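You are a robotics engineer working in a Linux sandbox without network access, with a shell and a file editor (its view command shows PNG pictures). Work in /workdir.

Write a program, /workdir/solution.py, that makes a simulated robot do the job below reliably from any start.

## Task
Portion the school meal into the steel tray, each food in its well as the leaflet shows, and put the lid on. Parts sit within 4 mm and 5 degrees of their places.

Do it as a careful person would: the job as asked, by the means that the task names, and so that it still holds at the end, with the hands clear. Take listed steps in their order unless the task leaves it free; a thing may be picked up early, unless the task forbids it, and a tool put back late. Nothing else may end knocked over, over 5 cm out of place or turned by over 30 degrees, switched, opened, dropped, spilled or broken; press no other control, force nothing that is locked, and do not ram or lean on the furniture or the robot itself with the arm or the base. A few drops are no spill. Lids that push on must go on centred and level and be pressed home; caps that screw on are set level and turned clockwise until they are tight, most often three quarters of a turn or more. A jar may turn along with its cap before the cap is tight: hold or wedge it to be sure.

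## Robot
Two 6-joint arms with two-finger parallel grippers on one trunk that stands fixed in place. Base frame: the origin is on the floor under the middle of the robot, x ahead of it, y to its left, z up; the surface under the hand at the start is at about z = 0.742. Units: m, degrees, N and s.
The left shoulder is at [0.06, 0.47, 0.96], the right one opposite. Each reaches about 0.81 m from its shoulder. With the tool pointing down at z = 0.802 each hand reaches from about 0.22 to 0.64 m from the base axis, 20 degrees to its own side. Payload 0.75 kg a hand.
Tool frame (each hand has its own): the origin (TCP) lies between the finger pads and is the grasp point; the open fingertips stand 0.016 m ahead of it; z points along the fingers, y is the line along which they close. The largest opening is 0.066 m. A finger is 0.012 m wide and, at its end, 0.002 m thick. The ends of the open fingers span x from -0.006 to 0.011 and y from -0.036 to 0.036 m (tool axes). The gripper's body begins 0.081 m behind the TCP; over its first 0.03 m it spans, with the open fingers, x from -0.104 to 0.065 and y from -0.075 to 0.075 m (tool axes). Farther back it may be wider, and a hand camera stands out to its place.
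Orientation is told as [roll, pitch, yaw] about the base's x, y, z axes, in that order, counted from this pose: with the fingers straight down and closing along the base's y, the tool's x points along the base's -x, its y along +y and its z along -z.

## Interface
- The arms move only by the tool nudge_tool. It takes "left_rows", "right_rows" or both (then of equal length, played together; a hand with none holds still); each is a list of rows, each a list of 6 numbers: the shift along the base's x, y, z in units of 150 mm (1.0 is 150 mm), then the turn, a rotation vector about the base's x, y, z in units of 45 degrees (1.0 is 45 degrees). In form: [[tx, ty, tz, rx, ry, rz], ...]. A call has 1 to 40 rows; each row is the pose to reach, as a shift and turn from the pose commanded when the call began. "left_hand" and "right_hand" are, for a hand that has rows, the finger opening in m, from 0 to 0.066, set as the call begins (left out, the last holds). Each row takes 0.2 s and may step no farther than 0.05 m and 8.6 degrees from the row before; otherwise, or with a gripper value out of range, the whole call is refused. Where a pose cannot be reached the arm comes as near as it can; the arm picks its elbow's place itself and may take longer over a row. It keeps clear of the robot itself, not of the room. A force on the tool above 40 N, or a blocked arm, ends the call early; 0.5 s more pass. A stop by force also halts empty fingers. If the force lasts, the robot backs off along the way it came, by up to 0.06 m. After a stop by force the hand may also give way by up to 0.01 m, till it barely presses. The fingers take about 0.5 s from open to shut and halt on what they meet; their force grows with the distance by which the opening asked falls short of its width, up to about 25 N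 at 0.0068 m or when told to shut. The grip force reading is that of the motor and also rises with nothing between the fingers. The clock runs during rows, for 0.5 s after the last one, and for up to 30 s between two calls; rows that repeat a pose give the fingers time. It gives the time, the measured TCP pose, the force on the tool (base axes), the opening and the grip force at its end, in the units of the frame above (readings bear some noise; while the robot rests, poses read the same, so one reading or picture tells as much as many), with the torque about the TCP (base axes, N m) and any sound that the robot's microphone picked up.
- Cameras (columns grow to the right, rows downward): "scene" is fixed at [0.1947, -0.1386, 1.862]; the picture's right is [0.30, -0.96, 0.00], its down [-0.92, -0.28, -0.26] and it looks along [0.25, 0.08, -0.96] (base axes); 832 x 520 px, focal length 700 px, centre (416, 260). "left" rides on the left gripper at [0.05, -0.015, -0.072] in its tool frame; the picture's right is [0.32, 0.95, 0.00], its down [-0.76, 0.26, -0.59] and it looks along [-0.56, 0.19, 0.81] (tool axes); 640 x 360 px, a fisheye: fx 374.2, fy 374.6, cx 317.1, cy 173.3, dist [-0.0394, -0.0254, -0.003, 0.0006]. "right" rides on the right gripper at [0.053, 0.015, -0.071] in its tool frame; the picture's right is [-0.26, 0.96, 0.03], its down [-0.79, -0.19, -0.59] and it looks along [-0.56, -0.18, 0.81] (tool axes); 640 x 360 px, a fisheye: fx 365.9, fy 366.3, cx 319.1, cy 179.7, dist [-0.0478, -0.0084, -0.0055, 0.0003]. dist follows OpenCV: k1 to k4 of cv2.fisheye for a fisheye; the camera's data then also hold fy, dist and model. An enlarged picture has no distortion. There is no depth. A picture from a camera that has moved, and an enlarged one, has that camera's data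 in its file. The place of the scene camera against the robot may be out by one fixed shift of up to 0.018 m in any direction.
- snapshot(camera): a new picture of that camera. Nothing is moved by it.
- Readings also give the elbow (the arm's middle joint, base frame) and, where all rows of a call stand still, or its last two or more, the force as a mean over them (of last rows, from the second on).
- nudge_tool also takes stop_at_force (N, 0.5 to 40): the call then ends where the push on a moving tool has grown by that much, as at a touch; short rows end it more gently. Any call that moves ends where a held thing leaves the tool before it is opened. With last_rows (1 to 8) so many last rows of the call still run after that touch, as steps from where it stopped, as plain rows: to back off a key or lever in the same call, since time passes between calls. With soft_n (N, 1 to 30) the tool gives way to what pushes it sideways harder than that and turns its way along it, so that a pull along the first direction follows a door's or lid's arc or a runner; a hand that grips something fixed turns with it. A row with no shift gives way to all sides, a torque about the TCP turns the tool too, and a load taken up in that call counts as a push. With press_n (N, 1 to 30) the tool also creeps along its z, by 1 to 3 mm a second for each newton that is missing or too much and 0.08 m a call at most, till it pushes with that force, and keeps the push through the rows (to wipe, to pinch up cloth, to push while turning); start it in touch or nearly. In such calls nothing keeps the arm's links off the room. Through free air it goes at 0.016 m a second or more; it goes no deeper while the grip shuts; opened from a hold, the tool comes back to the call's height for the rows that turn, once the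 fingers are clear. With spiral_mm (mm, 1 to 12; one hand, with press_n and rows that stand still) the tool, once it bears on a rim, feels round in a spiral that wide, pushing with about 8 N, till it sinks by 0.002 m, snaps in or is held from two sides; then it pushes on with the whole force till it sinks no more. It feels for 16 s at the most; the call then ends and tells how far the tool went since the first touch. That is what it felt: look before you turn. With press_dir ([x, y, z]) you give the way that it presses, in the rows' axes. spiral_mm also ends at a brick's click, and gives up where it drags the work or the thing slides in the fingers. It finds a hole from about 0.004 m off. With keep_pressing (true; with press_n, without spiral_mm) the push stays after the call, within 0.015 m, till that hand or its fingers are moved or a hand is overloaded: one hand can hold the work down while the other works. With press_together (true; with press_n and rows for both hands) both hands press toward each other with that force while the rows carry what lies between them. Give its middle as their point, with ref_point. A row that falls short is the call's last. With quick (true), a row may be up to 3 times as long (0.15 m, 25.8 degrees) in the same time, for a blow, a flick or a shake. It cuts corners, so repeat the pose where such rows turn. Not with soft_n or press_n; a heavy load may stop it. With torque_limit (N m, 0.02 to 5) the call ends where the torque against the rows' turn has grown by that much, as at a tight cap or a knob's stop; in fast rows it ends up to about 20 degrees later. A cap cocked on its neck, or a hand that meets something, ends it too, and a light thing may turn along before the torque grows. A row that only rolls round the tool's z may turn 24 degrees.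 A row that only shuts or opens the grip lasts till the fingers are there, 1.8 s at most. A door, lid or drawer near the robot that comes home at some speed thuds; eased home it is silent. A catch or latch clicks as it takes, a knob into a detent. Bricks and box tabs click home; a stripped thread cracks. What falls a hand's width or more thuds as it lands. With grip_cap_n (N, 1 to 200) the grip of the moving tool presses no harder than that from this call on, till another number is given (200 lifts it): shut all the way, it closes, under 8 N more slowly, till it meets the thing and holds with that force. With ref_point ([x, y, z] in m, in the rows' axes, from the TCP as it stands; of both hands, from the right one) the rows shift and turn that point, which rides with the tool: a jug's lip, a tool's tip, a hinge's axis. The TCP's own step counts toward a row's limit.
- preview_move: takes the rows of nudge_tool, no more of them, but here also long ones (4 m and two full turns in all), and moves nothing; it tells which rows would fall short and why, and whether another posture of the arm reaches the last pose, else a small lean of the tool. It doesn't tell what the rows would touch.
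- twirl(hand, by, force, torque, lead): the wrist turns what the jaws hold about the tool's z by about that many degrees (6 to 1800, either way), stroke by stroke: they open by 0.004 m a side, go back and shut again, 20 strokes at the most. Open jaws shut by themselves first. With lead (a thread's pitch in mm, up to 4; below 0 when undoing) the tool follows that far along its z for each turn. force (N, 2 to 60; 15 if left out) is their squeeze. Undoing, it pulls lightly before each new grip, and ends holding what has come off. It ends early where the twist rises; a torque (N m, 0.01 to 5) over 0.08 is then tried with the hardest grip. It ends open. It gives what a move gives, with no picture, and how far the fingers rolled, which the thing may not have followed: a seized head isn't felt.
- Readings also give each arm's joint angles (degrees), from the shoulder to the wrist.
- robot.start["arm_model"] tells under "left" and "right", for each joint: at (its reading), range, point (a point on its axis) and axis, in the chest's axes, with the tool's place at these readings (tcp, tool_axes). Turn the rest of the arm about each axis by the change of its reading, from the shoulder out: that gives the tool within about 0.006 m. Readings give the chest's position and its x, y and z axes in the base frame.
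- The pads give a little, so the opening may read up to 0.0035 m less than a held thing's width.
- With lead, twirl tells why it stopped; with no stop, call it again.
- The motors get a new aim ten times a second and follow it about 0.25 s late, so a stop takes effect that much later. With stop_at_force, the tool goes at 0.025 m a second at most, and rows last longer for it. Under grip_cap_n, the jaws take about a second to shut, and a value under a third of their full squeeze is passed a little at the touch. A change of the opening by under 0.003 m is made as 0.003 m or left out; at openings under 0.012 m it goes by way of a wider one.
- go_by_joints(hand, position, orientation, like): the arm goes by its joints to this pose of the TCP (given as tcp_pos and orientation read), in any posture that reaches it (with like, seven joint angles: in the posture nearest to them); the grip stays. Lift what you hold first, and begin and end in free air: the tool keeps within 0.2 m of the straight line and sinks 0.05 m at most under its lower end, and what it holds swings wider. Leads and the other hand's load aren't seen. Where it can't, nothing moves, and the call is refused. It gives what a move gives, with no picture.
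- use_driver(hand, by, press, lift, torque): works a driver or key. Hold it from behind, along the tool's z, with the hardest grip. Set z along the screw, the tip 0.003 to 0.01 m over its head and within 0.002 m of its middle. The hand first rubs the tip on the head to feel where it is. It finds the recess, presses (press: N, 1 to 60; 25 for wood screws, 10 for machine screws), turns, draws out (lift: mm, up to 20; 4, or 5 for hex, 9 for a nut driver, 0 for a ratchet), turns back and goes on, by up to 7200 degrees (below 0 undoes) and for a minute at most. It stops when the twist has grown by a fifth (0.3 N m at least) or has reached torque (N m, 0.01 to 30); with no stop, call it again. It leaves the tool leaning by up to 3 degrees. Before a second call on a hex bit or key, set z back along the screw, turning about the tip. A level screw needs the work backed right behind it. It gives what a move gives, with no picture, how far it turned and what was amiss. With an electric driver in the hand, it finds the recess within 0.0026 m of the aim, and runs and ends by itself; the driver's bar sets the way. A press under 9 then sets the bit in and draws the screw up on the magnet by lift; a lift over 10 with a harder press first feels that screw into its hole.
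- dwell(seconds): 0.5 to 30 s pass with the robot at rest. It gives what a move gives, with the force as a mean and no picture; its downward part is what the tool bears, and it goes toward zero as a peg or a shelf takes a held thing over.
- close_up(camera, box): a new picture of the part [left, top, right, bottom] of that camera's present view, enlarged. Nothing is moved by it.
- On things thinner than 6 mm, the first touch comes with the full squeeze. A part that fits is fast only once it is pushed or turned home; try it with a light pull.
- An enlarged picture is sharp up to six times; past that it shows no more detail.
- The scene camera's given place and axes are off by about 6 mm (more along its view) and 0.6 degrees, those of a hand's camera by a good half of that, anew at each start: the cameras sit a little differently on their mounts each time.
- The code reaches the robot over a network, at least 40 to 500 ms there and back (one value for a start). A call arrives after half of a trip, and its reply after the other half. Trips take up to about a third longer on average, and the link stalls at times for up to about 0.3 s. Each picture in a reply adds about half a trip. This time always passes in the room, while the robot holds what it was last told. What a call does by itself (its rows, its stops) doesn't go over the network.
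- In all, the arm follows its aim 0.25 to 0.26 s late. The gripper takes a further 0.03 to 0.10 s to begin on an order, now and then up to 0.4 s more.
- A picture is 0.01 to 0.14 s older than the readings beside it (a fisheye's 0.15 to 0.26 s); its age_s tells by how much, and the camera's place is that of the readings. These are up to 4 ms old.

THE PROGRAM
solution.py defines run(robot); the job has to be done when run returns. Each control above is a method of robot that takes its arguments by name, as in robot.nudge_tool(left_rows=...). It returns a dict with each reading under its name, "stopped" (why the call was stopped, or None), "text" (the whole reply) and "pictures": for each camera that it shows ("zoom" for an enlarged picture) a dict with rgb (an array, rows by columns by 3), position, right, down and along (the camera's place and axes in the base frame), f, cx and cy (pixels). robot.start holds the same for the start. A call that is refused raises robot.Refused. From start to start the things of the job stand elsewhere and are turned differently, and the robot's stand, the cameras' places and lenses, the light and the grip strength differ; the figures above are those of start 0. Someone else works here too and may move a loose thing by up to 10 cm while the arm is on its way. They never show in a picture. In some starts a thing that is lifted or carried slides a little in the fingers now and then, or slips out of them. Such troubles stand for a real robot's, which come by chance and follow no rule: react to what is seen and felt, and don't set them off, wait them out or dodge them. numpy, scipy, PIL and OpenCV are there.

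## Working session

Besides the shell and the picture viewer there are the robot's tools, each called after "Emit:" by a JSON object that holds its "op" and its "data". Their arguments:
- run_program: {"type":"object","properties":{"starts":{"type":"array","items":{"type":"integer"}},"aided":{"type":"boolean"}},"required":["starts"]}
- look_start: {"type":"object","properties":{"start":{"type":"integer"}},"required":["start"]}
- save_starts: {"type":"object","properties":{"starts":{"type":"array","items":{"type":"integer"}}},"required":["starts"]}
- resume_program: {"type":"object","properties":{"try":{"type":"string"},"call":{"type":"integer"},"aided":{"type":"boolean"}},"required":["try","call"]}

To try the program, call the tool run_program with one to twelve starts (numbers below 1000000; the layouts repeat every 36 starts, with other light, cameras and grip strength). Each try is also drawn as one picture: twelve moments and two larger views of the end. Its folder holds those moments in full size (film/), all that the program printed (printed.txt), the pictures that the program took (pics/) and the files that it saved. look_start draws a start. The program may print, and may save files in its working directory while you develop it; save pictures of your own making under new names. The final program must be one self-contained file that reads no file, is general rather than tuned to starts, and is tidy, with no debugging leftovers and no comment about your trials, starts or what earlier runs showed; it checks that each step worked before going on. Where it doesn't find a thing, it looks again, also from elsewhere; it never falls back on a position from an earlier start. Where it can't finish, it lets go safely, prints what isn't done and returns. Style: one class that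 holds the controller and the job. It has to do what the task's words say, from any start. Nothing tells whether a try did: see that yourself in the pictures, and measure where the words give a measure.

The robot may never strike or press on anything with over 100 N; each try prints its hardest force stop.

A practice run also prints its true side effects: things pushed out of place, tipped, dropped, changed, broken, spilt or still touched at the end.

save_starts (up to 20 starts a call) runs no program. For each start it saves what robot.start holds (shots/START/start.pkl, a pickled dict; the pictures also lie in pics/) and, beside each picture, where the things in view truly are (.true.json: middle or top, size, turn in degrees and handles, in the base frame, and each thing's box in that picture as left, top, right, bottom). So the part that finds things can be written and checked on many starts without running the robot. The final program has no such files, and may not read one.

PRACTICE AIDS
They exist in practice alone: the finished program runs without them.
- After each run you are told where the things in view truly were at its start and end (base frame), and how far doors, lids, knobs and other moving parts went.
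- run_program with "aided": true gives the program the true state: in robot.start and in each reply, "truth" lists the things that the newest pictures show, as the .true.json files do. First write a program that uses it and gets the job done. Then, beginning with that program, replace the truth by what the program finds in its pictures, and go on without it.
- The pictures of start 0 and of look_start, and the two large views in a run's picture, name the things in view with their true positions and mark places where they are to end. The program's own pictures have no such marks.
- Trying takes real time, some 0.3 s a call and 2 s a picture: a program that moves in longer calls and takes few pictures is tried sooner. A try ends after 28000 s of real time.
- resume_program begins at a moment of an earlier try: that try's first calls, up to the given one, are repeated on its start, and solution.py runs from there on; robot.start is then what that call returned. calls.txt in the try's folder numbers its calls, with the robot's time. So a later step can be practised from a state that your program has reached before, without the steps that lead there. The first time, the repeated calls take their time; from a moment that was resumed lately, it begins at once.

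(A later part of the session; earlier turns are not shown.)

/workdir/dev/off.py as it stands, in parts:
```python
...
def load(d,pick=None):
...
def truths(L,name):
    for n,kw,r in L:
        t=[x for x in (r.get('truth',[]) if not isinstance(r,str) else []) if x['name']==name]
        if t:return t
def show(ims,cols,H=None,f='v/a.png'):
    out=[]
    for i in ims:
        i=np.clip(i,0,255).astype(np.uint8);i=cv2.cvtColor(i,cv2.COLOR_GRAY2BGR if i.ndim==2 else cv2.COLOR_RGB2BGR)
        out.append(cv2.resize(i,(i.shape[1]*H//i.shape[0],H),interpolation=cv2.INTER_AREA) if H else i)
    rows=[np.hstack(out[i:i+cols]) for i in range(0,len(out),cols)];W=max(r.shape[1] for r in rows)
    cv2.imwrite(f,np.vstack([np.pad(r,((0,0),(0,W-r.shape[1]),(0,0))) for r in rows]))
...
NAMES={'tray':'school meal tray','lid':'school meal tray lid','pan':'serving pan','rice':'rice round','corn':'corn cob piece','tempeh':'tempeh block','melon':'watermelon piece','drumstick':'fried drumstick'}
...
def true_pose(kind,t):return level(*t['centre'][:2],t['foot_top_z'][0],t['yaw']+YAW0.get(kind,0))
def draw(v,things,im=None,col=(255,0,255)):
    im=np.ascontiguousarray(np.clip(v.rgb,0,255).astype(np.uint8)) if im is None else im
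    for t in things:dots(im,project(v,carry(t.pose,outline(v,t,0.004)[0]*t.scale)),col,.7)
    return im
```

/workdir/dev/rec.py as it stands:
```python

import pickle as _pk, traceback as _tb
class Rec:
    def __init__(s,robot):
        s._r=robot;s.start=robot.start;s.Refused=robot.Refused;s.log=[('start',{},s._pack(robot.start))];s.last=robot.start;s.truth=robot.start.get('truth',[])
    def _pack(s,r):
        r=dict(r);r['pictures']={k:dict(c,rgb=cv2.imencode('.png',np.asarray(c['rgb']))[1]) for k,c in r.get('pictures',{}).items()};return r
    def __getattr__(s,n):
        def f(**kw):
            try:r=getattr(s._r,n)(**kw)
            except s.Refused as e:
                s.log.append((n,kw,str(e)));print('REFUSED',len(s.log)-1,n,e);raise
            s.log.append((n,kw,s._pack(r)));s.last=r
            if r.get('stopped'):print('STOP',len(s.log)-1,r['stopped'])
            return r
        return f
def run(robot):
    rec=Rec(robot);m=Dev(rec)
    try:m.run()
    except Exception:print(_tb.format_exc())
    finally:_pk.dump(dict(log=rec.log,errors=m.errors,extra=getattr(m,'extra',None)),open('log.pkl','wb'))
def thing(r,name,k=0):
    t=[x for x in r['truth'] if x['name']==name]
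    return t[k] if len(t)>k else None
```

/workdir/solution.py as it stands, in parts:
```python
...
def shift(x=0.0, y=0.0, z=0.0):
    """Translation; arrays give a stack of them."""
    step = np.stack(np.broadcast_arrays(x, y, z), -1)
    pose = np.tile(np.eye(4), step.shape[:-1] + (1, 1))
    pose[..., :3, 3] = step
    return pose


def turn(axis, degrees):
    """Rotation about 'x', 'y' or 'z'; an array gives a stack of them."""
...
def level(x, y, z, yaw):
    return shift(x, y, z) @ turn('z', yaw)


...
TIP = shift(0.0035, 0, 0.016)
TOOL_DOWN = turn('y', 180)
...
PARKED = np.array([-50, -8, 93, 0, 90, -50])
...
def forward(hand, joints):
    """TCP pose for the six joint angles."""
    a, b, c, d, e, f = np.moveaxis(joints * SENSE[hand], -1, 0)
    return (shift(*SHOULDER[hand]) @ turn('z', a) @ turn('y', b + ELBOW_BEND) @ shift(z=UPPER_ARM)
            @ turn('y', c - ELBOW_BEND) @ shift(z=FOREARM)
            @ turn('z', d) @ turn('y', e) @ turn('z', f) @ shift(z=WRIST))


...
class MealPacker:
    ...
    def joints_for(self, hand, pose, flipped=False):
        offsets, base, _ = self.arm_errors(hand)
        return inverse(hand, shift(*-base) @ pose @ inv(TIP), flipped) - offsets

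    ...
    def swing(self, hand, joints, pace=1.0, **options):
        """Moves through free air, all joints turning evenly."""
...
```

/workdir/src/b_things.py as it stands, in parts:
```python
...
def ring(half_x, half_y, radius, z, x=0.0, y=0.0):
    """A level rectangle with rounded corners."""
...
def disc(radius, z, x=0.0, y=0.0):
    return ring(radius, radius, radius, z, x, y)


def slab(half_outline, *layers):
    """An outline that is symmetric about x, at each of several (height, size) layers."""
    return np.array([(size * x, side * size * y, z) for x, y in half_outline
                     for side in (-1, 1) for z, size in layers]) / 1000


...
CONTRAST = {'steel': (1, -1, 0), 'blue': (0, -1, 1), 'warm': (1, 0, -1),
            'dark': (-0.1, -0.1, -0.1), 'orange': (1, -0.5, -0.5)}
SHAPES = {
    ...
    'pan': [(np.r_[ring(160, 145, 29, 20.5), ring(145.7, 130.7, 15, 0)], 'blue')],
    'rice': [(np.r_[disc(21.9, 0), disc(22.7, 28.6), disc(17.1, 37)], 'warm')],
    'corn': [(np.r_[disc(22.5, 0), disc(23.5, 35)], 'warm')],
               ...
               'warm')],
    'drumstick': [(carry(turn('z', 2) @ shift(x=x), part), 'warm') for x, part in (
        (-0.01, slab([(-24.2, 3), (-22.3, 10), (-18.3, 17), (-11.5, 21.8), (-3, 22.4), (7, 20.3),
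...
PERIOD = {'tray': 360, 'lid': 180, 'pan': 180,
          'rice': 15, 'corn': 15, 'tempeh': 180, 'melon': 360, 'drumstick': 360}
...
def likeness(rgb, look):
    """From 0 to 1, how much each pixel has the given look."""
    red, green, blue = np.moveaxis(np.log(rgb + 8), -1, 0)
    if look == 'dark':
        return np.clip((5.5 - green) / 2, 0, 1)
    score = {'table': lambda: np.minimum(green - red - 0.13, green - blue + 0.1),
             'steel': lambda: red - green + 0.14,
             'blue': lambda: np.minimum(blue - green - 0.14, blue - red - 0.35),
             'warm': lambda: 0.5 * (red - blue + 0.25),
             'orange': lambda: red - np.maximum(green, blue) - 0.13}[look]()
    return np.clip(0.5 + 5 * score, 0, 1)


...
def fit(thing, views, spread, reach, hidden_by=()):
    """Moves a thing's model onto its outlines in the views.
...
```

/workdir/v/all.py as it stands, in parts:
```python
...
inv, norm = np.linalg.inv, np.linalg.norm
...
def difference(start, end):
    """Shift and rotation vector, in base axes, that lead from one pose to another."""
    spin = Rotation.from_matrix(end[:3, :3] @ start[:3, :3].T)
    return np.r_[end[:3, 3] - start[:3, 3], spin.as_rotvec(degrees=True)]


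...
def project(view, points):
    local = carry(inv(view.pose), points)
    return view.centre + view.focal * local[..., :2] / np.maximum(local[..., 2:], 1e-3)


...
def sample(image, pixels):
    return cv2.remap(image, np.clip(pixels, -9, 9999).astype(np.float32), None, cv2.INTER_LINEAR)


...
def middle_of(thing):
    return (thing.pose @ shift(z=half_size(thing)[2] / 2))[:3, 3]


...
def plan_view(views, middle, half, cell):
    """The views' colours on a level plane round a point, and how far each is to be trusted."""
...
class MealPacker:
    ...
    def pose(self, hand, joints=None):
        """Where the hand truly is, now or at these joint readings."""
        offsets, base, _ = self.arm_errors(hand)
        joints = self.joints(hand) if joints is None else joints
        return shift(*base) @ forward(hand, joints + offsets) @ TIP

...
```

```bash
cd /workdir && head -92 runs/017_start1/printed.txt | sed 's/, / /g' | cut -c1-130
```

```text
65 gauge [3.4 0.0 -1.0 0.0 0.0 0.5] 8
65 == rice right True 1.1558 lean 6 t 163.2
70   see rice m1.00 s1.00 [-1.3 -1.2 -0.0 0.0 0.0 0.0] true [-2.5 -2.0 -3.1 0.0 0.0 0.0]
76 shut 0.0447 0.0416 4.5 [0.6 0.8 -1.4 0.1 -0.1 -0.3]
78   see rice m1.00 s0.67 [-1.0 -0.5 -1.3 1.0 0.6 -0.0] true [-1.8 -0.8 -2.1 0.0 0.0 0.0]
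81   see rice m0.67 s0.65 [0.9 0.2 -0.9 -0.1 -0.5 0.0] true [1.5 1.9 -2.1 1.0 0.0 0.0]
89 down [0.6 -0.8 1.8 -0.1 -0.4 0.3] [-3.4 -1.7 1.2]
93   see rice m0.28 s1.00 [2.8 -0.4 0.0 0.0 0.0 0.0] true [1.4 0.1 0.7 0.0 0.0 0.0]
95   see tray m0.81 s0.86 [0.4 0.3 0.0 0.0 0.0 -0.1] true [0.0 -0.0 0.0 0.0 0.0 0.0]
95   see rice m0.45 s1.00 [2.0 -0.7 0.0 0.0 0.0 0.0] true [1.4 0.1 0.7 0.0 0.0 0.0]
95 == rice left False 12.0288 lean 0 t 238.2
100   see rice m0.77 s1.00 [-0.4 -1.0 0.2 0.0 0.0 0.0] true [-4.5 -2.3 -2.6 0.0 0.0 -0.0]
105 shut 0.0447 0.0412 3.3 [-0.6 0.3 0.3 0.3 0.2 -0.1]
107   see rice m1.00 s0.72 [-0.4 1.0 0.0 0.7 -0.3 -0.0] true [-3.5 -0.3 -2.7 0.0 0.0 -0.0]
109   see rice m0.80 s0.72 [-0.1 0.9 0.1 0.4 0.0 -0.0] true [-1.6 -0.1 -2.7 0.0 0.0 -0.0]
120 down [1.0 -0.5 1.9 -0.3 -0.4 0.1] [1.8 -0.7 2.5]
124   see rice m0.65 s1.00 [1.6 0.0 0.2 0.0 0.0 0.0] true [-0.4 -0.9 -1.9 0.0 0.0 -0.0]
124 == rice right True 0.023 lean 0 t 298.1
129   see rice m0.76 s1.00 [-0.5 -0.0 -0.2 0.0 0.0 0.0] true [-2.0 -1.0 -2.0 0.0 0.0 -0.0]
138 shut 0.0447 0.0408 4.2 [1.5 1.9 0.4 0.6 -0.3 0.2]
140   see rice m0.90 s0.71 [1.4 1.6 -1.6 -0.1 -0.8 -0.0] true [-1.1 0.4 -2.1 0.0 0.0 -0.0]
142   see rice m0.15 s0.69 [0.1 0.5 0.2 -0.1 0.0 -0.0] true [1.9 1.8 -1.5 0.0 0.0 -0.0]
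146 down [0.8 0.8 1.0 0.2 0.0 -0.4] [0.5 1.3 4.4]
150   see rice m0.08 s1.00 [-4.3 2.7 -0.0 0.0 0.0 0.0] true [1.8 2.1 0.7 0.0 0.0 -0.0]
152   see tray m0.86 s0.86 [0.7 0.7 0.0 0.0 0.0 -0.2] true [0.0 -0.0 0.0 0.0 0.0 0.0]
152   see rice m0.26 s1.00 [2.0 1.5 0.0 -0.0 -0.0 -0.1] true [1.8 2.1 0.7 0.0 0.0 -0.0]
152 == rice left False 12.0203 lean 0 t 365.7
157   see rice m0.94 s1.00 [0.0 -1.4 0.3 0.0 0.0 0.0] true [-4.8 -3.0 -1.5 0.0 0.0 0.0]
164 shut 0.0447 0.0408 3.8 [-0.3 1.1 -1.0 -0.0 -0.0 0.0]
166   see rice m1.00 s0.71 [-0.5 0.8 -0.1 0.6 -0.1 -0.0] true [-4.4 -1.1 -2.5 0.0 0.0 0.0]
168   see rice m0.71 s0.71 [-0.6 1.3 -0.1 0.2 -0.0 -0.0] true [-2.0 0.4 -2.5 0.0 0.0 0.0]
178 down [0.2 0.8 -0.5 -0.1 0.1 0.2] [-0.9 0.1 1.9]
182   see rice m0.71 s1.00 [0.4 1.5 0.2 0.0 0.0 0.0] true [-1.4 1.0 -1.9 0.0 0.0 0.0]
182 == rice right True 0.144 lean 0 t 427.4
187   see rice m0.73 s1.00 [-0.3 -0.1 -0.2 0.0 0.0 0.0] true [-1.8 -0.5 -2.1 0.0 0.0 0.0]
196 shut 0.0447 0.0404 4.7 [0.2 0.6 -0.1 0.0 -0.0 -0.1]
198   see rice m1.00 s0.68 [0.6 1.6 -1.8 0.3 -1.2 -0.0] true [-1.6 0.1 -2.0 0.0 0.0 0.0]
200   see rice m0.71 s0.66 [2.0 0.7 0.4 -0.2 -0.1 -0.0] true [6.0 4.9 0.9 1.0 0.0 0.0]
212 down [0.8 -0.4 3.3 0.1 0.0 -0.0] [-5.1 -2.5 1.1]
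216   see rice m0.35 s0.92 [3.8 0.5 0.1 0.0 0.0 0.0] true [3.0 2.3 0.7 0.0 0.0 0.0]
218   see tray m0.79 s0.87 [0.6 0.4 0.0 0.0 0.0 -0.2] true [0.0 -0.0 0.0 0.0 0.0 0.0]
218   see rice m0.32 s1.00 [3.6 -0.1 0.0 0.0 0.0 0.0] true [3.0 2.3 0.7 0.0 0.0 0.0]
218 == corn right True 1.951 lean 12 t 504.2
220   see corn m0.90 s1.00 [-0.8 -0.2 0.3 0.0 0.0 0.0] true [-2.3 0.6 1.2 0.0 0.0 -0.0]
228 shut 0.0462 0.044 5.6 [-0.5 0.8 0.8 -0.0 0.3 -0.0]
230   see corn m0.96 s0.66 [1.4 0.1 1.0 -0.3 0.3 0.0] true [-0.9 0.4 0.8 0.0 0.0 0.0]
233   see corn m0.85 s0.66 [-0.1 -0.9 1.1 0.1 0.2 0.0] true [0.9 0.1 0.9 0.0 0.0 0.0]
239 down [0.3 0.5 0.0 0.3 0.0 -0.2] [-4.2 -5.4 2.5]
243   see corn m0.55 s1.00 [0.4 0.6 -0.3 0.0 0.0 0.0] true [0.9 -0.0 0.7 0.0 0.0 0.0]
246   see tray m0.82 s0.89 [0.6 0.5 0.0 0.0 0.0 -0.1] true [0.0 -0.0 0.0 0.0 0.0 0.0]
246   see corn m0.72 s1.00 [2.2 0.3 0.0 -0.0 0.0 0.5] true [0.9 -0.0 0.7 0.0 0.0 0.0]
246 == drumstick left False 27.5651 lean 0 t 556.0
251   see drumstick m0.88 s1.00 [-1.1 0.2 -0.0 0.0 0.0 0.5] true [-3.6 -0.4 -1.9 0.0 0.0 2.0]
260 shut 0.0442 0.0432 4.8 [-1.6 1.1 -2.5 0.2 0.2 0.3]
262   see drumstick m0.70 s0.79 [-0.0 0.1 0.1 -0.2 -0.4 -1.0] true [-2.8 -0.4 -1.2 0.0 0.0 0.4]
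264   see drumstick m0.77 s0.78 [0.1 0.2 -0.1 0.1 -0.5 -0.7] true [-1.0 -2.9 -2.5 0.0 0.0 0.2]
269 down [0.3 -0.3 -0.4 -0.1 0.1 -0.0] [0.2 -0.3 3.0]
273   see drumstick m0.78 s1.00 [0.3 -0.2 0.0 0.0 0.0 -0.8] true [-0.7 -3.3 -2.4 0.0 0.0 0.2]
273 == drumstick right True 15.174 lean 0 t 613.7
278   see drumstick m0.69 s1.00 [-0.4 -1.9 -0.3 0.0 0.0 0.4] true [-1.0 -3.0 -2.5 0.0 0.0 1.1]
285 shut 0.0442 0.0424 3.6 [0.8 1.6 1.2 0.1 -0.1 -0.0]
287   see drumstick m0.92 s0.78 [0.1 0.5 -1.9 -0.1 -0.1 -0.6] true [-1.0 -0.8 -2.1 0.0 0.0 0.7]
289   see drumstick m0.83 s0.78 [0.0 0.4 -1.5 -0.0 0.0 -0.4] true [-0.8 1.0 -1.8 0.0 0.0 1.1]
296 down [0.2 -0.3 1.3 -0.0 -0.1 -0.1] [0.9 -1.0 3.1]
300   see drumstick m0.67 s1.00 [0.4 0.9 0.0 -0.0 -0.0 -2.1] true [0.2 0.0 0.2 0.0 0.0 0.0]
302   see tray m0.80 s0.87 [0.9 -0.2 0.0 0.0 0.0 -0.4] true [0.0 -1.0 0.0 0.0 0.0 0.0]
302   see drumstick m0.52 s1.00 [0.1 1.2 0.0 -0.0 -0.0 -1.1] true [0.2 0.0 0.2 0.0 0.0 0.0]
302 == melon left False 13.2626 lean 12 t 674.6
307   see melon m1.00 s1.00 [-0.9 1.1 0.8 0.0 0.0 0.5] true [-2.6 0.3 -1.7 0.0 0.0 0.7]
318 shut 0.0417 0.0404 3.0 [0.4 -0.6 0.5 -0.2 -0.1 0.2]
320   see melon m1.00 s0.63 [-0.3 0.7 0.2 -0.1 1.2 -0.5] true [-1.5 0.2 -2.1 0.0 0.0 0.2]
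322   see melon m0.97 s0.63 [-0.5 -0.1 0.0 -0.9 0.6 -0.6] true [-0.7 -2.8 -2.6 0.0 0.0 0.2]
333 down [1.6 -0.3 0.4 -0.2 -0.1 -0.1] [-4.8 7.9 2.1]
337   see melon m1.00 s1.00 [2.0 -0.4 0.7 0.0 0.0 -0.2] true [0.8 -2.1 -1.6 0.0 0.0 0.2]
337 == melon right True 0.1549 lean 0 t 744.8
342   see melon m0.74 s1.00 [-0.5 -2.4 -0.4 -0.0 -0.0 0.4] true [-1.2 -1.6 -2.3 0.0 0.0 0.5]
349 shut 0.0417 0.04 4.5 [-0.0 -0.9 -0.0 -0.1 -0.1 0.1]
351   see melon m1.00 s0.81 [0.2 0.1 -1.5 0.7 0.2 0.2] true [-1.2 -0.7 -1.7 0.0 0.0 0.1]
353   see melon m0.83 s0.81 [-0.0 0.2 -0.8 0.8 -0.4 -0.1] true [0.2 0.6 -1.0 0.0 0.0 0.0]
364 down [0.4 -0.2 1.4 -0.0 -0.2 -0.1] [-5.3 -4.1 3.9]
368   see melon m0.59 s1.00 [4.6 0.6 -0.3 -0.0 -0.0 -1.4] true [1.0 0.3 1.0 0.0 0.0 0.0]
370   see tray m0.79 s0.87 [0.6 -0.2 0.0 0.0 0.0 -0.4] true [0.0 -1.0 0.0 0.0 0.0 0.0]
370   see melon m0.68 s1.00 [-0.4 -0.7 0.0 -0.0 -0.0 -0.1] true [1.0 0.3 1.0 0.0 0.0 0.0]
370 == tempeh left False 21.6288 lean 0 t 818.8
375   see tempeh m0.97 s1.00 [-0.2 -0.7 0.7 0.0 0.0 0.1] true [-4.6 -1.4 0.7 0.0 0.0 0.7]
381 shut 0.0378 0.0364 5.0 [1.6 -1.1 -0.2 0.0 -0.2 -0.1]
383   see tempeh m1.00 s0.71 [-0.2 0.1 0.2 -0.2 -1.2 -1.1] true [-4.8 -0.5 0.0 0.0 0.0 0.7]
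385   see tempeh m1.00 s0.71 [0.1 0.0 0.2 -0.4 -1.2 -1.0] true [-1.9 -1.2 -1.2 0.0 0.0 0.5]
394 down [-0.2 0.5 -0.1 -0.1 0.1 -0.0] [-1.3 -0.2 2.1]
398   see tempeh m1.00 s1.00 [-0.6 0.6 0.1 0.0 0.0 -0.2] true [-1.9 -1.3 -1.5 0.0 0.0 0.2]
398 == tempeh right True 9.5102 lean 6 t 876.0
403   see tempeh m0.97 s1.00 [-0.1 -1.2 -0.3 0.0 0.0 0.6] true [-1.3 -1.9 -1.6 0.0 0.0 0.4]
```

View /workdir/runs/017_start1/film.png

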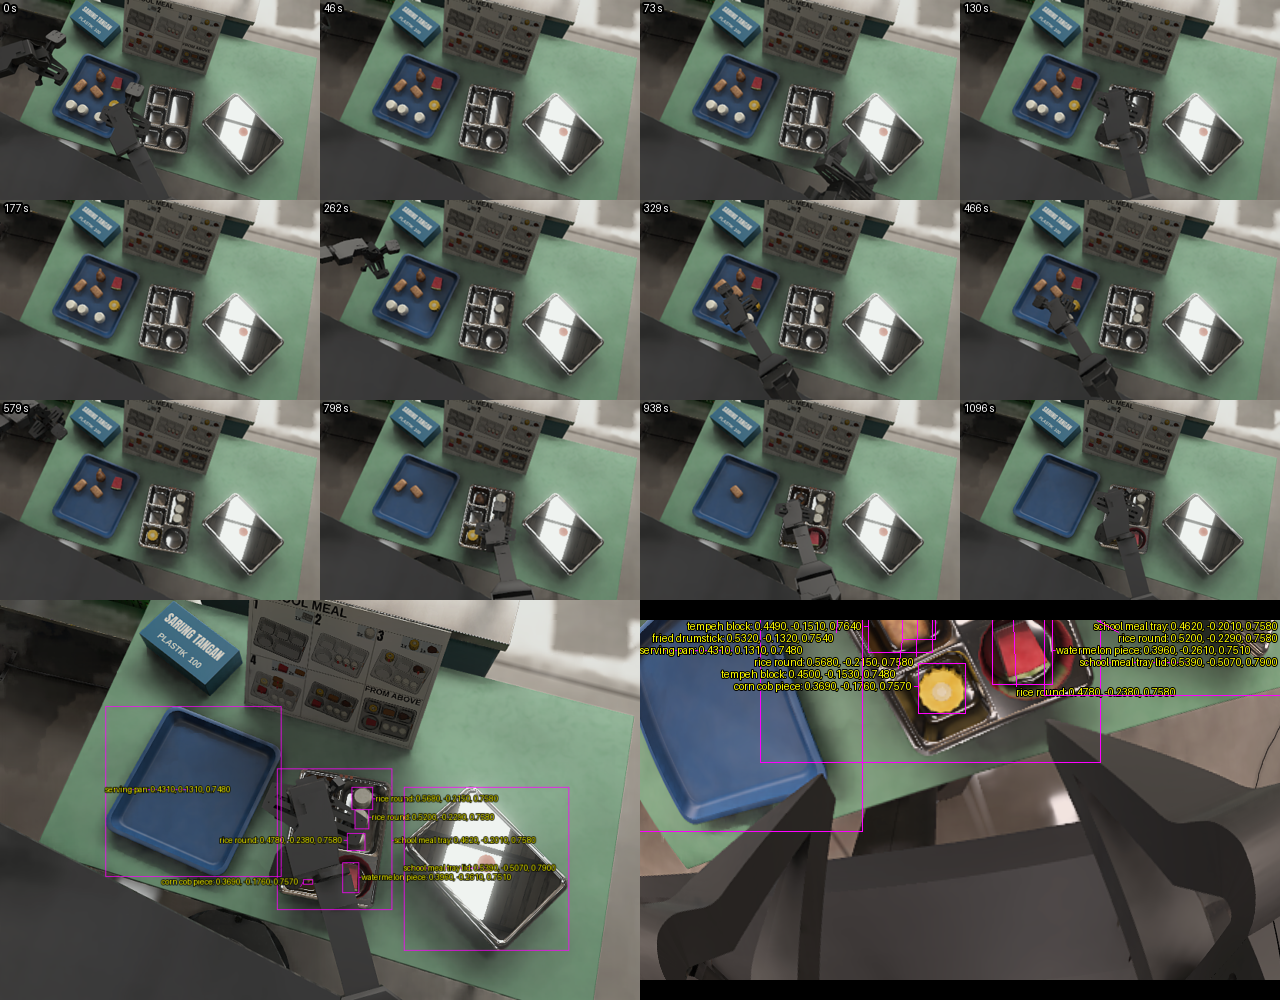

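```bash
cd /workdir/dev; cat >> off.py <<'E'
def crop(v,p,r,n=300,things=()):
    z=p-v.pose[:3,3];d=norm(z);z=z/d;x=np.cross(v.pose[:3,1],z);x/=norm(x);y=np.cross(z,x)
    X,Y=np.meshgrid(np.linspace(-r,r,n),np.linspace(-r,r,n));im=v.rgb.clip(0,255).astype(np.uint8)
    im=np.ascontiguousarray(sample(im,project(v,p+X[...,None]*x+Y[...,None]*y)))
    P=np.eye(4);P[:3]=np.c_[x,y,z,v.pose[:3,3]];w=SimpleNamespace(pose=P,centre=np.full(2,n/2-.5),focal=d*n/2/r)
    for t,c in zip(things,[(255,0,255),(0,255,255),(255,255,0)]*5):draw(w,[t],im,c)
    return im
def loadx(d):
    m,V,L=load(d);C={v.call:v for v in V}
    return m,C,L,[(c,SimpleNamespace(**a),SimpleNamespace(**b)) for c,a,b in m.extra]
E
python - <<'E'
from off import *
m,C,L,X=loadx('runs/017_start1')
show([crop(C[c],middle_of(a),.06,300,[b]) for c,a,b in X if c in(93,95,142,150,152,216,218,243,246,300,302,368,370,424,426,480,482,124,342,200) and a.kind!='tray'],5)
E
```

```text
(no output)
```

View /workdir/v/a.png

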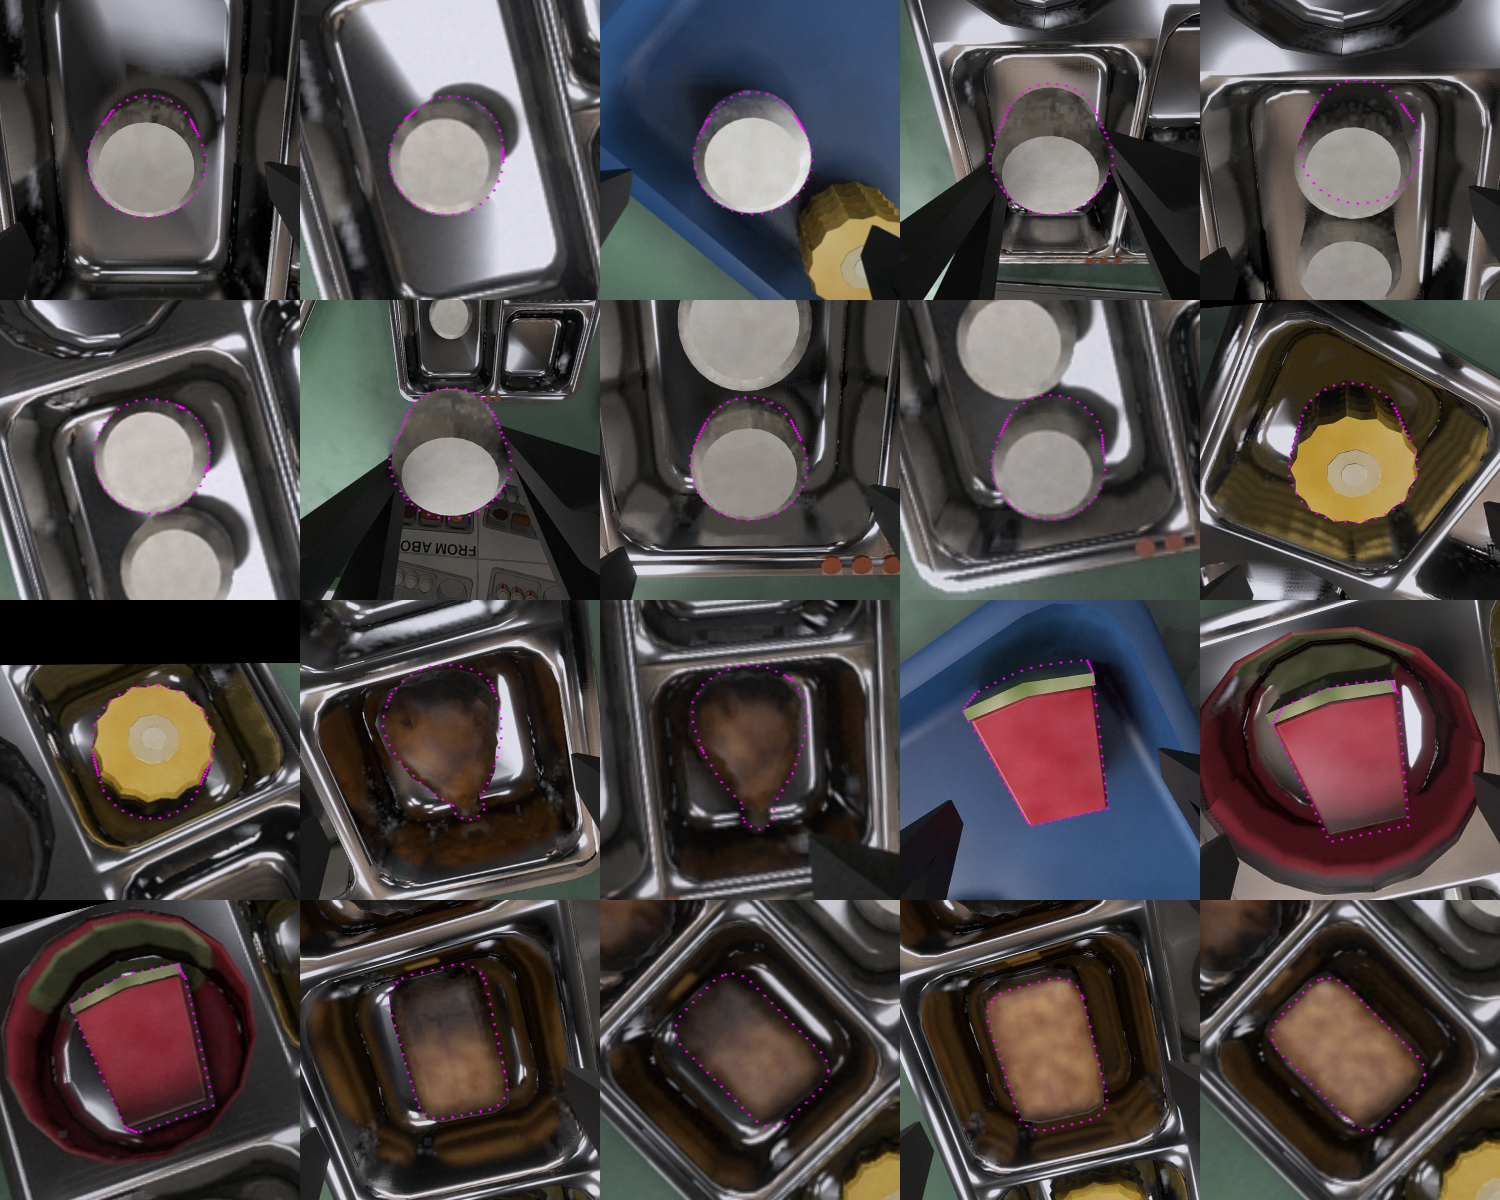

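```bash
cd /workdir && python - <<'E'
s=open('src/b_things.py').read()
a=s.index("    'rice': [(np.r_");b=s.index("    'drumstick': [(carry")
s=s[:a]+'''    'rice': [(np.r_[disc(21.9, 0), disc(22.7, 28.6), disc(17.1, 37)], 'warm'),
             (disc(17.3, 37), 'bright')],
    'corn': [(np.r_[disc(22.5, 0), disc(23.5, 35)], 'warm'), (disc(23.3, 35), 'warm')],
    'tempeh': [(np.r_[ring(26.3, 14.9, 8, low), ring(30.6, 19.2, 10, max(low, 6)),
                      ring(30.6, 19.2, 10, 10), ring(26.3, 14.9, 8, 16)], 'warm') for low in (0, 10)],
    'melon': [(slab([(-29.1, 2), (-27.7, 14), (-25.9, 23.4), (29.1, 16.7)], (low, 1), (22.5, 1)),
               'warm') for low in (0, 22)],
'''+s[b:]
s=s.replace("'dark': (-0.1, -0.1, -0.1), 'orange'","'dark': (-0.1, -0.1, -0.1), 'bright': (0.25, 0.25, 0.25), 'orange'")
s=s.replace('''    if look == 'dark':
        return np.clip((5.5 - green) / 2, 0, 1)
''','').replace("    score = {'table'","    score = {'dark': lambda: (4.5 - green) / 10, 'bright': lambda: (green - 4.6) / 10,\n             'table'")
open('src/b_things.py','w').write(s)
E
cd dev; python - <<'E'
from off import *
m,C,L,X=loadx('runs/017_start1');o=[]
for c,v in C.items():
    if v.camera!='scene' and L[c-1][0]=='nudge_tool':
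        m.reading=L[c-1][2];e=difference(m.pose(v.camera),v.hand_pose);o.append((c,round(norm(e[:3])*1e3,1)))
print([(c,float(e)) for c,e in o if e>.35],len(o))
for c in range(199,213):
    if L[c][0]=='nudge_tool':r=L[c][2];print(c,len(L[c][1]['right_rows']),r['time_s'],r['right_tcp_pos'],r['right_joint angles'],r['right_contact_force'])
tray=[a for c,a,b in X if a.kind=='tray'][0];G=tray.pose@inv(true_pose('tray',truths(L,NAMES['tray'])[0]))
for c,a,b in X:
  if c in(95,152,218,246,302,370,426,482) and a.kind!='tray':
    t=min((x for x in C[c].truth if x['name']==NAMES[a.kind]),key=lambda x:norm(x['centre']-middle_of(a)));T=G@true_pose(a.kind,t);cl=max(k for k in C if k<c)
    print(a.kind,*['%s m%.2f'%((difference(T,f.pose)*[1e3,1e3,1e3,1,1,1])[[0,1,5] if PERIOD[a.kind]==360 else [0,1]].round(1),f.match) for vs in([C[cl]],[C[c]],[C[cl],C[c]]) for f in[fit(a,vs,(.003,.003,0.0005,0,0,3,0),.006)]])
E
```

```text
[(18, 0.4), (24, 0.5), (28, 0.5), (37, 0.6), (39, 0.6), (41, 0.4), (47, 0.5), (49, 0.5), (54, 0.5), (56, 0.7), (64, 0.5), (70, 0.4), (81, 0.4), (95, 0.6), (100, 0.5), (107, 0.6), (129, 0.5), (140, 0.4), (152, 0.5), (168, 0.4), (187, 0.6), (198, 0.5), (200, 0.9), (230, 0.4), (243, 0.4), (251, 0.8), (264, 0.7), (273, 0.4), (278, 0.5), (287, 0.5), (302, 0.4), (307, 0.7), (320, 0.6), (337, 0.4), (351, 0.5), (368, 0.4), (370, 0.4), (414, 0.5), (416, 0.7), (424, 0.5), (426, 0.7), (437, 0.4), (452, 0.4), (457, 0.7), (464, 0.6), (466, 0.7), (480, 0.7), (482, 0.9), (488, 0.5), (490, 0.7)] 90
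199 25 477.8 [0.5602, -0.2189, 0.9832] [25.9, 56.1, 0.0, 13.4, 2.2, 111.5, 0.6] [-3.1, -1.4, 0.9]
202 4 479.6 [0.5639, -0.2162, 0.9543] [26.0, 59.0, 0.0, 13.6, 2.2, 110.3, 0.9] [4.2, 3.1, -2.6]
203 4 481.0 [0.5611, -0.2204, 0.969] [25.8, 56.5, 0.0, 15.5, 2.2, 110.5, 0.9] [0.8, 1.2, -3.1]
204 4 482.4 [0.5618, -0.2199, 0.9672] [25.8, 56.5, 0.0, 15.8, 2.1, 110.1, 0.9] [-6.0, -2.8, -1.0]
205 3 483.6 [0.5611, -0.2213, 0.9656] [25.7, 57.4, 0.0, 14.5, 2.2, 111.2, 0.8] [-4.1, -2.5, -0.1]
206 4 485.0 [0.561, -0.2218, 0.9652] [25.7, 57.3, 0.0, 14.8, 1.9, 111.1, 0.8] [1.2, -0.3, -3.1]
207 18 489.2 [0.5671, -0.215, 0.7715] [25.9, 61.5, 0.0, 44.0, 2.2, 78.5, 1.2] [-12.3, -6.6, 3.7]
208 3 490.4 [0.5691, -0.2154, 0.772] [25.9, 61.3, 0.0, 44.4, 1.8, 77.6, 1.0] [13.3, 7.8, -4.2]
209 3 491.6 [0.5685, -0.2148, 0.7732] [25.9, 60.6, 0.0, 45.4, 2.1, 76.9, 0.7] [13.9, 7.1, -2.9]
210 3 492.8 [0.5691, -0.2149, 0.7741] [25.9, 60.2, 0.0, 46.0, 2.1, 76.3, 1.1] [13.5, 7.9, -3.6]
211 3 494.0 [0.5695, -0.2168, 0.7739] [25.7, 60.3, 0.0, 45.9, 2.1, 76.5, 0.8] [4.5, 2.8, -3.2]
212 3 495.2 [0.5714, -0.2157, 0.7737] [25.7, 60.2, 0.0, 46.1, 2.1, 75.7, 0.8] [-5.1, -2.5, 1.1]
rice [ 0.  -0.7] m0.39 [ 0.1 -0.7] m0.50 [ 0.1 -0.7] m0.43
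rice [-0.3 -0.5] m0.21 [-0.1 -0.5] m0.38 [-0.2 -0.5] m0.30
rice [-0.4 -1.7] m0.45 [ 0.1 -2. ] m0.50 [-0.2 -1.8] m0.47
corn [-0.4  0.9] m0.73 [1.4 0.5] m0.83 [1.  0.5] m0.78
drumstick [ 0.2  0.8 -1.6] m0.64 [-0.1  1.1 -1.1] m0.51 [ 0.2  1.1 -1.8] m0.59
melon [ 3.6  0.3 -1.6] m0.55 [-1.3 -0.7 -0.4] m0.77 [-1.  -0.7 -0.2] m0.63
tempeh [0.9 0.1] m0.78 [4.3 1.1] m0.62 [0.9 0.1] m0.72
tempeh [-3.3 -1.5] m0.75 [ 0.1 -0.1] m0.73 [ 0.5 -0.3] m0.87
```

```bash
cd /workdir && cat > dev/x3.py <<'E'

class Dev(MealPacker):
    def run(s):
        side=turn('y',90)@turn('z',90)
        s.swing('left',PARKED)
        def P(x,y,z,h,p,roll=0):return level(x,y,z,h)@turn('y',p)@side@turn('z',roll)
        for fl,p0 in((True,P(.55,-.4,.95,10,10)),):
            q=s.joints_for('right',p0,fl);T=forward('right',q);print(q.round())
            s.reading=s.robot.go_by_joints(hand='right',position=T[:3,3].tolist(),orientation=Rotation.from_matrix((T@TOOL_DOWN)[:3,:3]).as_euler('xyz',degrees=True).tolist(),like=np.insert(q,2,0).tolist())
            print(s.reading['right_joint angles']);s.aim['right']=T
        print([j['range'] for j in s.robot.start['arm_model']['right']['joints']])
        shown=0
        for y,z,h,p,roll in((-.47,.81,0,14,0),(-.3,.81,20,14,0),(-.3,.81,20,14,180),(-.2,.81,45,14,0),(-.2,.81,45,14,180),(-.1,.81,0,14,0),(-.1,.81,70,14,0),(-.1,.81,70,14,180),(-.1,.85,0,18,0),(-.1,.82,0,40,0),(-.7,.81,0,14,0),(-.8,.81,0,14,0),(-.65,.81,90,14,0),(-.65,.81,90,14,180)):
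            lo,hi,txt=.15,.55,''
            for _ in range(6):
                x=(lo+hi)/2;G=P(x,y,z,h,p,roll)@inv(TIP)
                rows=[(difference(s.aim['right'],g)/np.repeat([.15,45],3)).tolist() for g in(P(.55,-.4,.95,10,10,-roll/2),P(.55,y,.9,h,p,roll),G)]
                r=s.robot.preview_move(right_rows=rows)
                if shown<1:print(r['text'][:300]);shown+=1
                if 'short' in r['text'] and 'row 3' in r['text'].lower():lo=x;txt=r['text']
                else:hi=x
            print(y,z,h,p,roll,'x',round(hi,3),'wrist',(P(hi,y,z,h,p)@shift(z=-.2157))[:3,3].round(3),(txt or r['text'])[:170])
E
cat src/*.py dev/x3.py dev/rec.py > solution.py
```

```text
(no output)
```

Emit:
{"op": "run_program", "data": {"starts": [14], "aided": true}}

```text
start 14: the program ran to its end; ended at 7 s after 2 calls; force stops 0; side effects: none; picture: runs/018_start14/film.png
truly, at the start (base frame, m): school meal tray middle [0.675, -0.159, 0.761], turned -113.0 degrees; rice round middle [0.3, 0.173, 0.761], turned -146.0 degrees; rice round middle [0.367, 0.084, 0.761], turned -120.0 degrees; rice round middle [0.401, 0.007, 0.761], turned -169.0 degrees; tempeh block middle [0.386, 0.229, 0.751], turned 66.0 degrees; tempeh block middle [0.448, 0.139, 0.751], turned -36.0 degrees; fried drumstick middle [0.494, 0.261, 0.758], turned 161.0 degrees; corn cob piece middle [0.467, 0.068, 0.76], turned 175.0 degrees; watermelon piece middle [0.56, 0.138, 0.755], turned 32.0 degrees; school meal tray lid middle [0.753, -0.369, 0.794], turned -38.0 degrees; serving pan middle [0.428, 0.145, 0.75], turned -56.0 degrees
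truly, at the end (base frame, m): school meal tray middle [0.675, -0.159, 0.761], turned -113.0 degrees; rice round middle [0.3, 0.173, 0.761], turned -146.0 degrees; rice round middle [0.367, 0.084, 0.761], turned -120.0 degrees; rice round middle [0.401, 0.007, 0.761], turned -169.0 degrees; tempeh block middle [0.386, 0.229, 0.751], turned 66.0 degrees; tempeh block middle [0.448, 0.139, 0.751], turned -36.0 degrees; fried drumstick middle [0.494, 0.261, 0.758], turned 161.0 degrees; corn cob piece middle [0.467, 0.068, 0.76], turned 175.0 degrees; watermelon piece middle [0.56, 0.138, 0.755], turned 32.0 degrees; school meal tray lid middle [0.753, -0.369, 0.794], turned -38.0 degrees
[  6.  12. 135.  -5. -48.  93.]
[6.1, 13.5, 0.0, 135.2, -5.8, -46.9, 93.0]
Traceback (most recent call last):
  File "solution.py", line 1036, in run
    try:m.run()
        ~~~~~^^
  File "solution.py", line 1006, in run
    print([j['range'] for j in s.robot.start['arm_model']['right']['joints']])
                               ~~~~~~~~~~~~~~~~~~~~~~~~~~~~~~~~~~~^^^^^^^^^^
KeyError: 'joints'
```

```bash
cd /workdir && python - <<'E'
import pickle
print(str(pickle.load(open('shots/0/start.pkl','rb'))['arm_model']['right'])[:900])
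E
sed -i "/arm_model/d" dev/x3.py; cat src/*.py dev/x3.py dev/rec.py > solution.py
```

```text
{'at': [61.13, 20.08, 0.0, 62.92, -0.03, 98.25, 60.77], 'range': [[-175.0, 175.0], [-104.0, 70.0], [0.0, 0.0], [2.0, 178.0], [-175.0, 175.0], [-105.0, 126.0], [-175.0, 175.0]], 'point': [[0.06, -0.47, -0.048], [0.06, -0.47, 0.0], [0.06, -0.47, 0.0], [0.1367, -0.3308, 0.2613], [0.2326, -0.157, 0.2857], [0.2805, -0.0701, 0.2979], [0.2795, -0.0721, 0.1932]], 'axis': [[0.0, 0.0, 1.0], [-0.8757, 0.4829, 0.0], [0.0, 0.0, 0.0], [-0.8757, 0.4829, 0.0], [0.4793, 0.8691, 0.1219], [-0.8756, 0.4829, -0.0006], [-0.01, -0.0193, -0.9998]], 'slides': [False, False, False, False, False, False, False], 'tcp': [0.2786, -0.0739, 0.0982], 'tool_axes': [[-0.9999, -0.0052, 0.0093], [-0.0054, 0.9998, -0.0193], [-0.0092, -0.0193, -0.9998]]}
```

Emit:
{"op": "run_program", "data": {"starts": [14], "aided": true}}

```text
start 14: the program ran to its end; ended at 13 s after 86 calls; force stops 0; side effects: none; picture: runs/019_start14/film.png
truly, at the start (base frame, m): school meal tray middle [0.675, -0.159, 0.761], turned -113.0 degrees; rice round middle [0.3, 0.173, 0.761], turned -146.0 degrees; rice round middle [0.367, 0.084, 0.761], turned -120.0 degrees; rice round middle [0.401, 0.007, 0.761], turned -169.0 degrees; tempeh block middle [0.386, 0.229, 0.751], turned 66.0 degrees; tempeh block middle [0.448, 0.139, 0.751], turned -36.0 degrees; fried drumstick middle [0.494, 0.261, 0.758], turned 161.0 degrees; corn cob piece middle [0.467, 0.068, 0.76], turned 175.0 degrees; watermelon piece middle [0.56, 0.138, 0.755], turned 32.0 degrees; school meal tray lid middle [0.753, -0.369, 0.794], turned -38.0 degrees; serving pan middle [0.428, 0.145, 0.75], turned -56.0 degrees
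truly, at the end (base frame, m): school meal tray middle [0.675, -0.159, 0.761], turned -113.0 degrees; rice round middle [0.3, 0.173, 0.761], turned -146.0 degrees; rice round middle [0.367, 0.084, 0.761], turned -120.0 degrees; rice round middle [0.401, 0.007, 0.761], turned -169.0 degrees; tempeh block middle [0.386, 0.229, 0.751], turned 66.0 degrees; tempeh block middle [0.448, 0.139, 0.751], turned -36.0 degrees; fried drumstick middle [0.494, 0.261, 0.758], turned 161.0 degrees; corn cob piece middle [0.467, 0.068, 0.76], turned 175.0 degrees; watermelon piece middle [0.56, 0.138, 0.755], turned 32.0 degrees; school meal tray lid middle [0.753, -0.369, 0.794], turned -38.0 degrees
 0.006 m and 0.0 degrees; no clear posture reaches the last pose from here; it doe
-0.3 0.81 20 14 180 x 0.156 wrist [-0.04  -0.372  0.862] right hand would fall short: row 2, 3 (row 2: joint 6 at its end (1 is at the shoulder); short by 0.036 m and 90.0 degrees; no clear posture reaches the last pose from he
-0.2 0.81 45 14 0 x 0.3 wrist [ 0.152 -0.348  0.862] right hand would fall short: row 3 (row 3: the arm would meet the robot's body; short by 0.003 m and 0.0 degrees; no clear posture reaches the last pose from here; it doe
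-0.2 0.81 45 14 180 x 0.156 wrist [ 0.008 -0.348  0.862] right hand would fall short: row 2, 3 (row 2: joint 6 at its end (1 is at the shoulder); short by 0.086 m and 109.0 degrees; no clear posture reaches the last pose from h
-0.1 0.81 0 14 0 x 0.344 wrist [ 0.134 -0.1    0.862] right hand would fall short: row 3 (row 3: the arm would meet the robot's body; short by 0.006 m and 0.0 degrees; no clear posture reaches the last pose from here; it doe
-0.1 0.81 70 14 0 x 0.244 wrist [ 0.172 -0.297  0.862] right hand would fall short: row 3 (row 3: the arm would meet the robot's body; short by 0.006 m and 0.0 degrees; no clear posture reaches the last pose from here; it doe
-0.1 0.81 70 14 180 x 0.156 wrist [ 0.085 -0.297  0.862] right hand would fall short: row 2, 3 (row 2: joint 4 at its end (1 is at the shoulder); short by 0.143 m and 121.0 degrees; no clear posture reaches the last pose from h
-0.1 0.85 0 18 0 x 0.306 wrist [ 0.101 -0.1    0.917] right hand would fall short: row 3 (row 3: the arm would meet the robot's body; short by 0.01 m and 0.0 degrees; no clear posture reaches the last pose from here; it does
-0.1 0.82 0 40 0 x 0.306 wrist [ 0.141 -0.1    0.959] right hand would fall short: row 3 (row 3: the arm would meet the robot's body; short by 0.008 m and 0.0 degrees; no clear posture reaches the last pose from here; it doe
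-0.7 0.81 0 14 0 x 0.156 wrist [-0.053 -0.7    0.862] every row is in reach
-0.8 0.81 0 14 0 x 0.156 wrist [-0.053 -0.8    0.862] every row is in reach
-0.65 0.81 90 14 0 x 0.156 wrist [ 0.156 -0.859  0.862] right hand would fall short: row 2, 3 (row 2: joint 5 at its end (1 is at the shoulder); short by 0.041 m and 13.0 degrees; another posture of the arm reaches the last po
-0.65 0.81 90 14 180 x 0.156 wrist [ 0.156 -0.859  0.862] right hand would fall short: row 2 (row 2: joint 2 at its end (1 is at the shoulder); short by 0.018 m and 16.0 degrees; another posture of the arm reaches the last pose)
```

```bash
cd /workdir && head -5 runs/019_start14/printed.txt | cut -c1-200; cd dev; python - <<'E'
from off import *
m,V,L=load('runs/016_start61');m2,V2,L=load('runs/016_start86')
T=[]
for z in(.86,.875,.89):
    p=plan_view(V[:24],(.05,-.35,z),(.25,.6),.002);im=(sum(c*t[...,None] for c,t in p.layers)/(sum(t for c,t in p.layers)[...,None]+1e-6))*1.6
    im[::50,::5]=255;im[::5,25::50]=255;T.append(im[::-1,::-1])
T2=[cv2.resize(V2[i].rgb*1.5,(376,376)) for i in(18,19,20,21)]
show([np.vstack(T)[:752],np.vstack(T2[:2]),np.vstack(T2[2:])],3)
E
```

```text
[  6.  12. 135.  -5. -48.  93.]
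[6.1, 13.5, 0.0, 135.2, -5.8, -46.9, 93.0]
right hand would fall short: row 3 (row 3: the arm would meet the robot's body; short by 0.052 m and 0.0 degrees; no clear posture reaches the last pose from here; it does with the tool turned by [0.0
-0.47 0.81 0 14 0 x 0.4 wrist [ 0.191 -0.47   0.862] right hand would fall short: row 3 (row 3: the arm would meet the robot's body; short by 0.008 m and 0.0 degrees; no clear posture reaches the last
-0.3 0.81 20 14 0 x 0.363 wrist [ 0.166 -0.372  0.862] right hand would fall short: row 3 (row 3: the arm would meet the robot's body; short by 0.006 m and 0.0 degrees; no clear posture reaches the la
```

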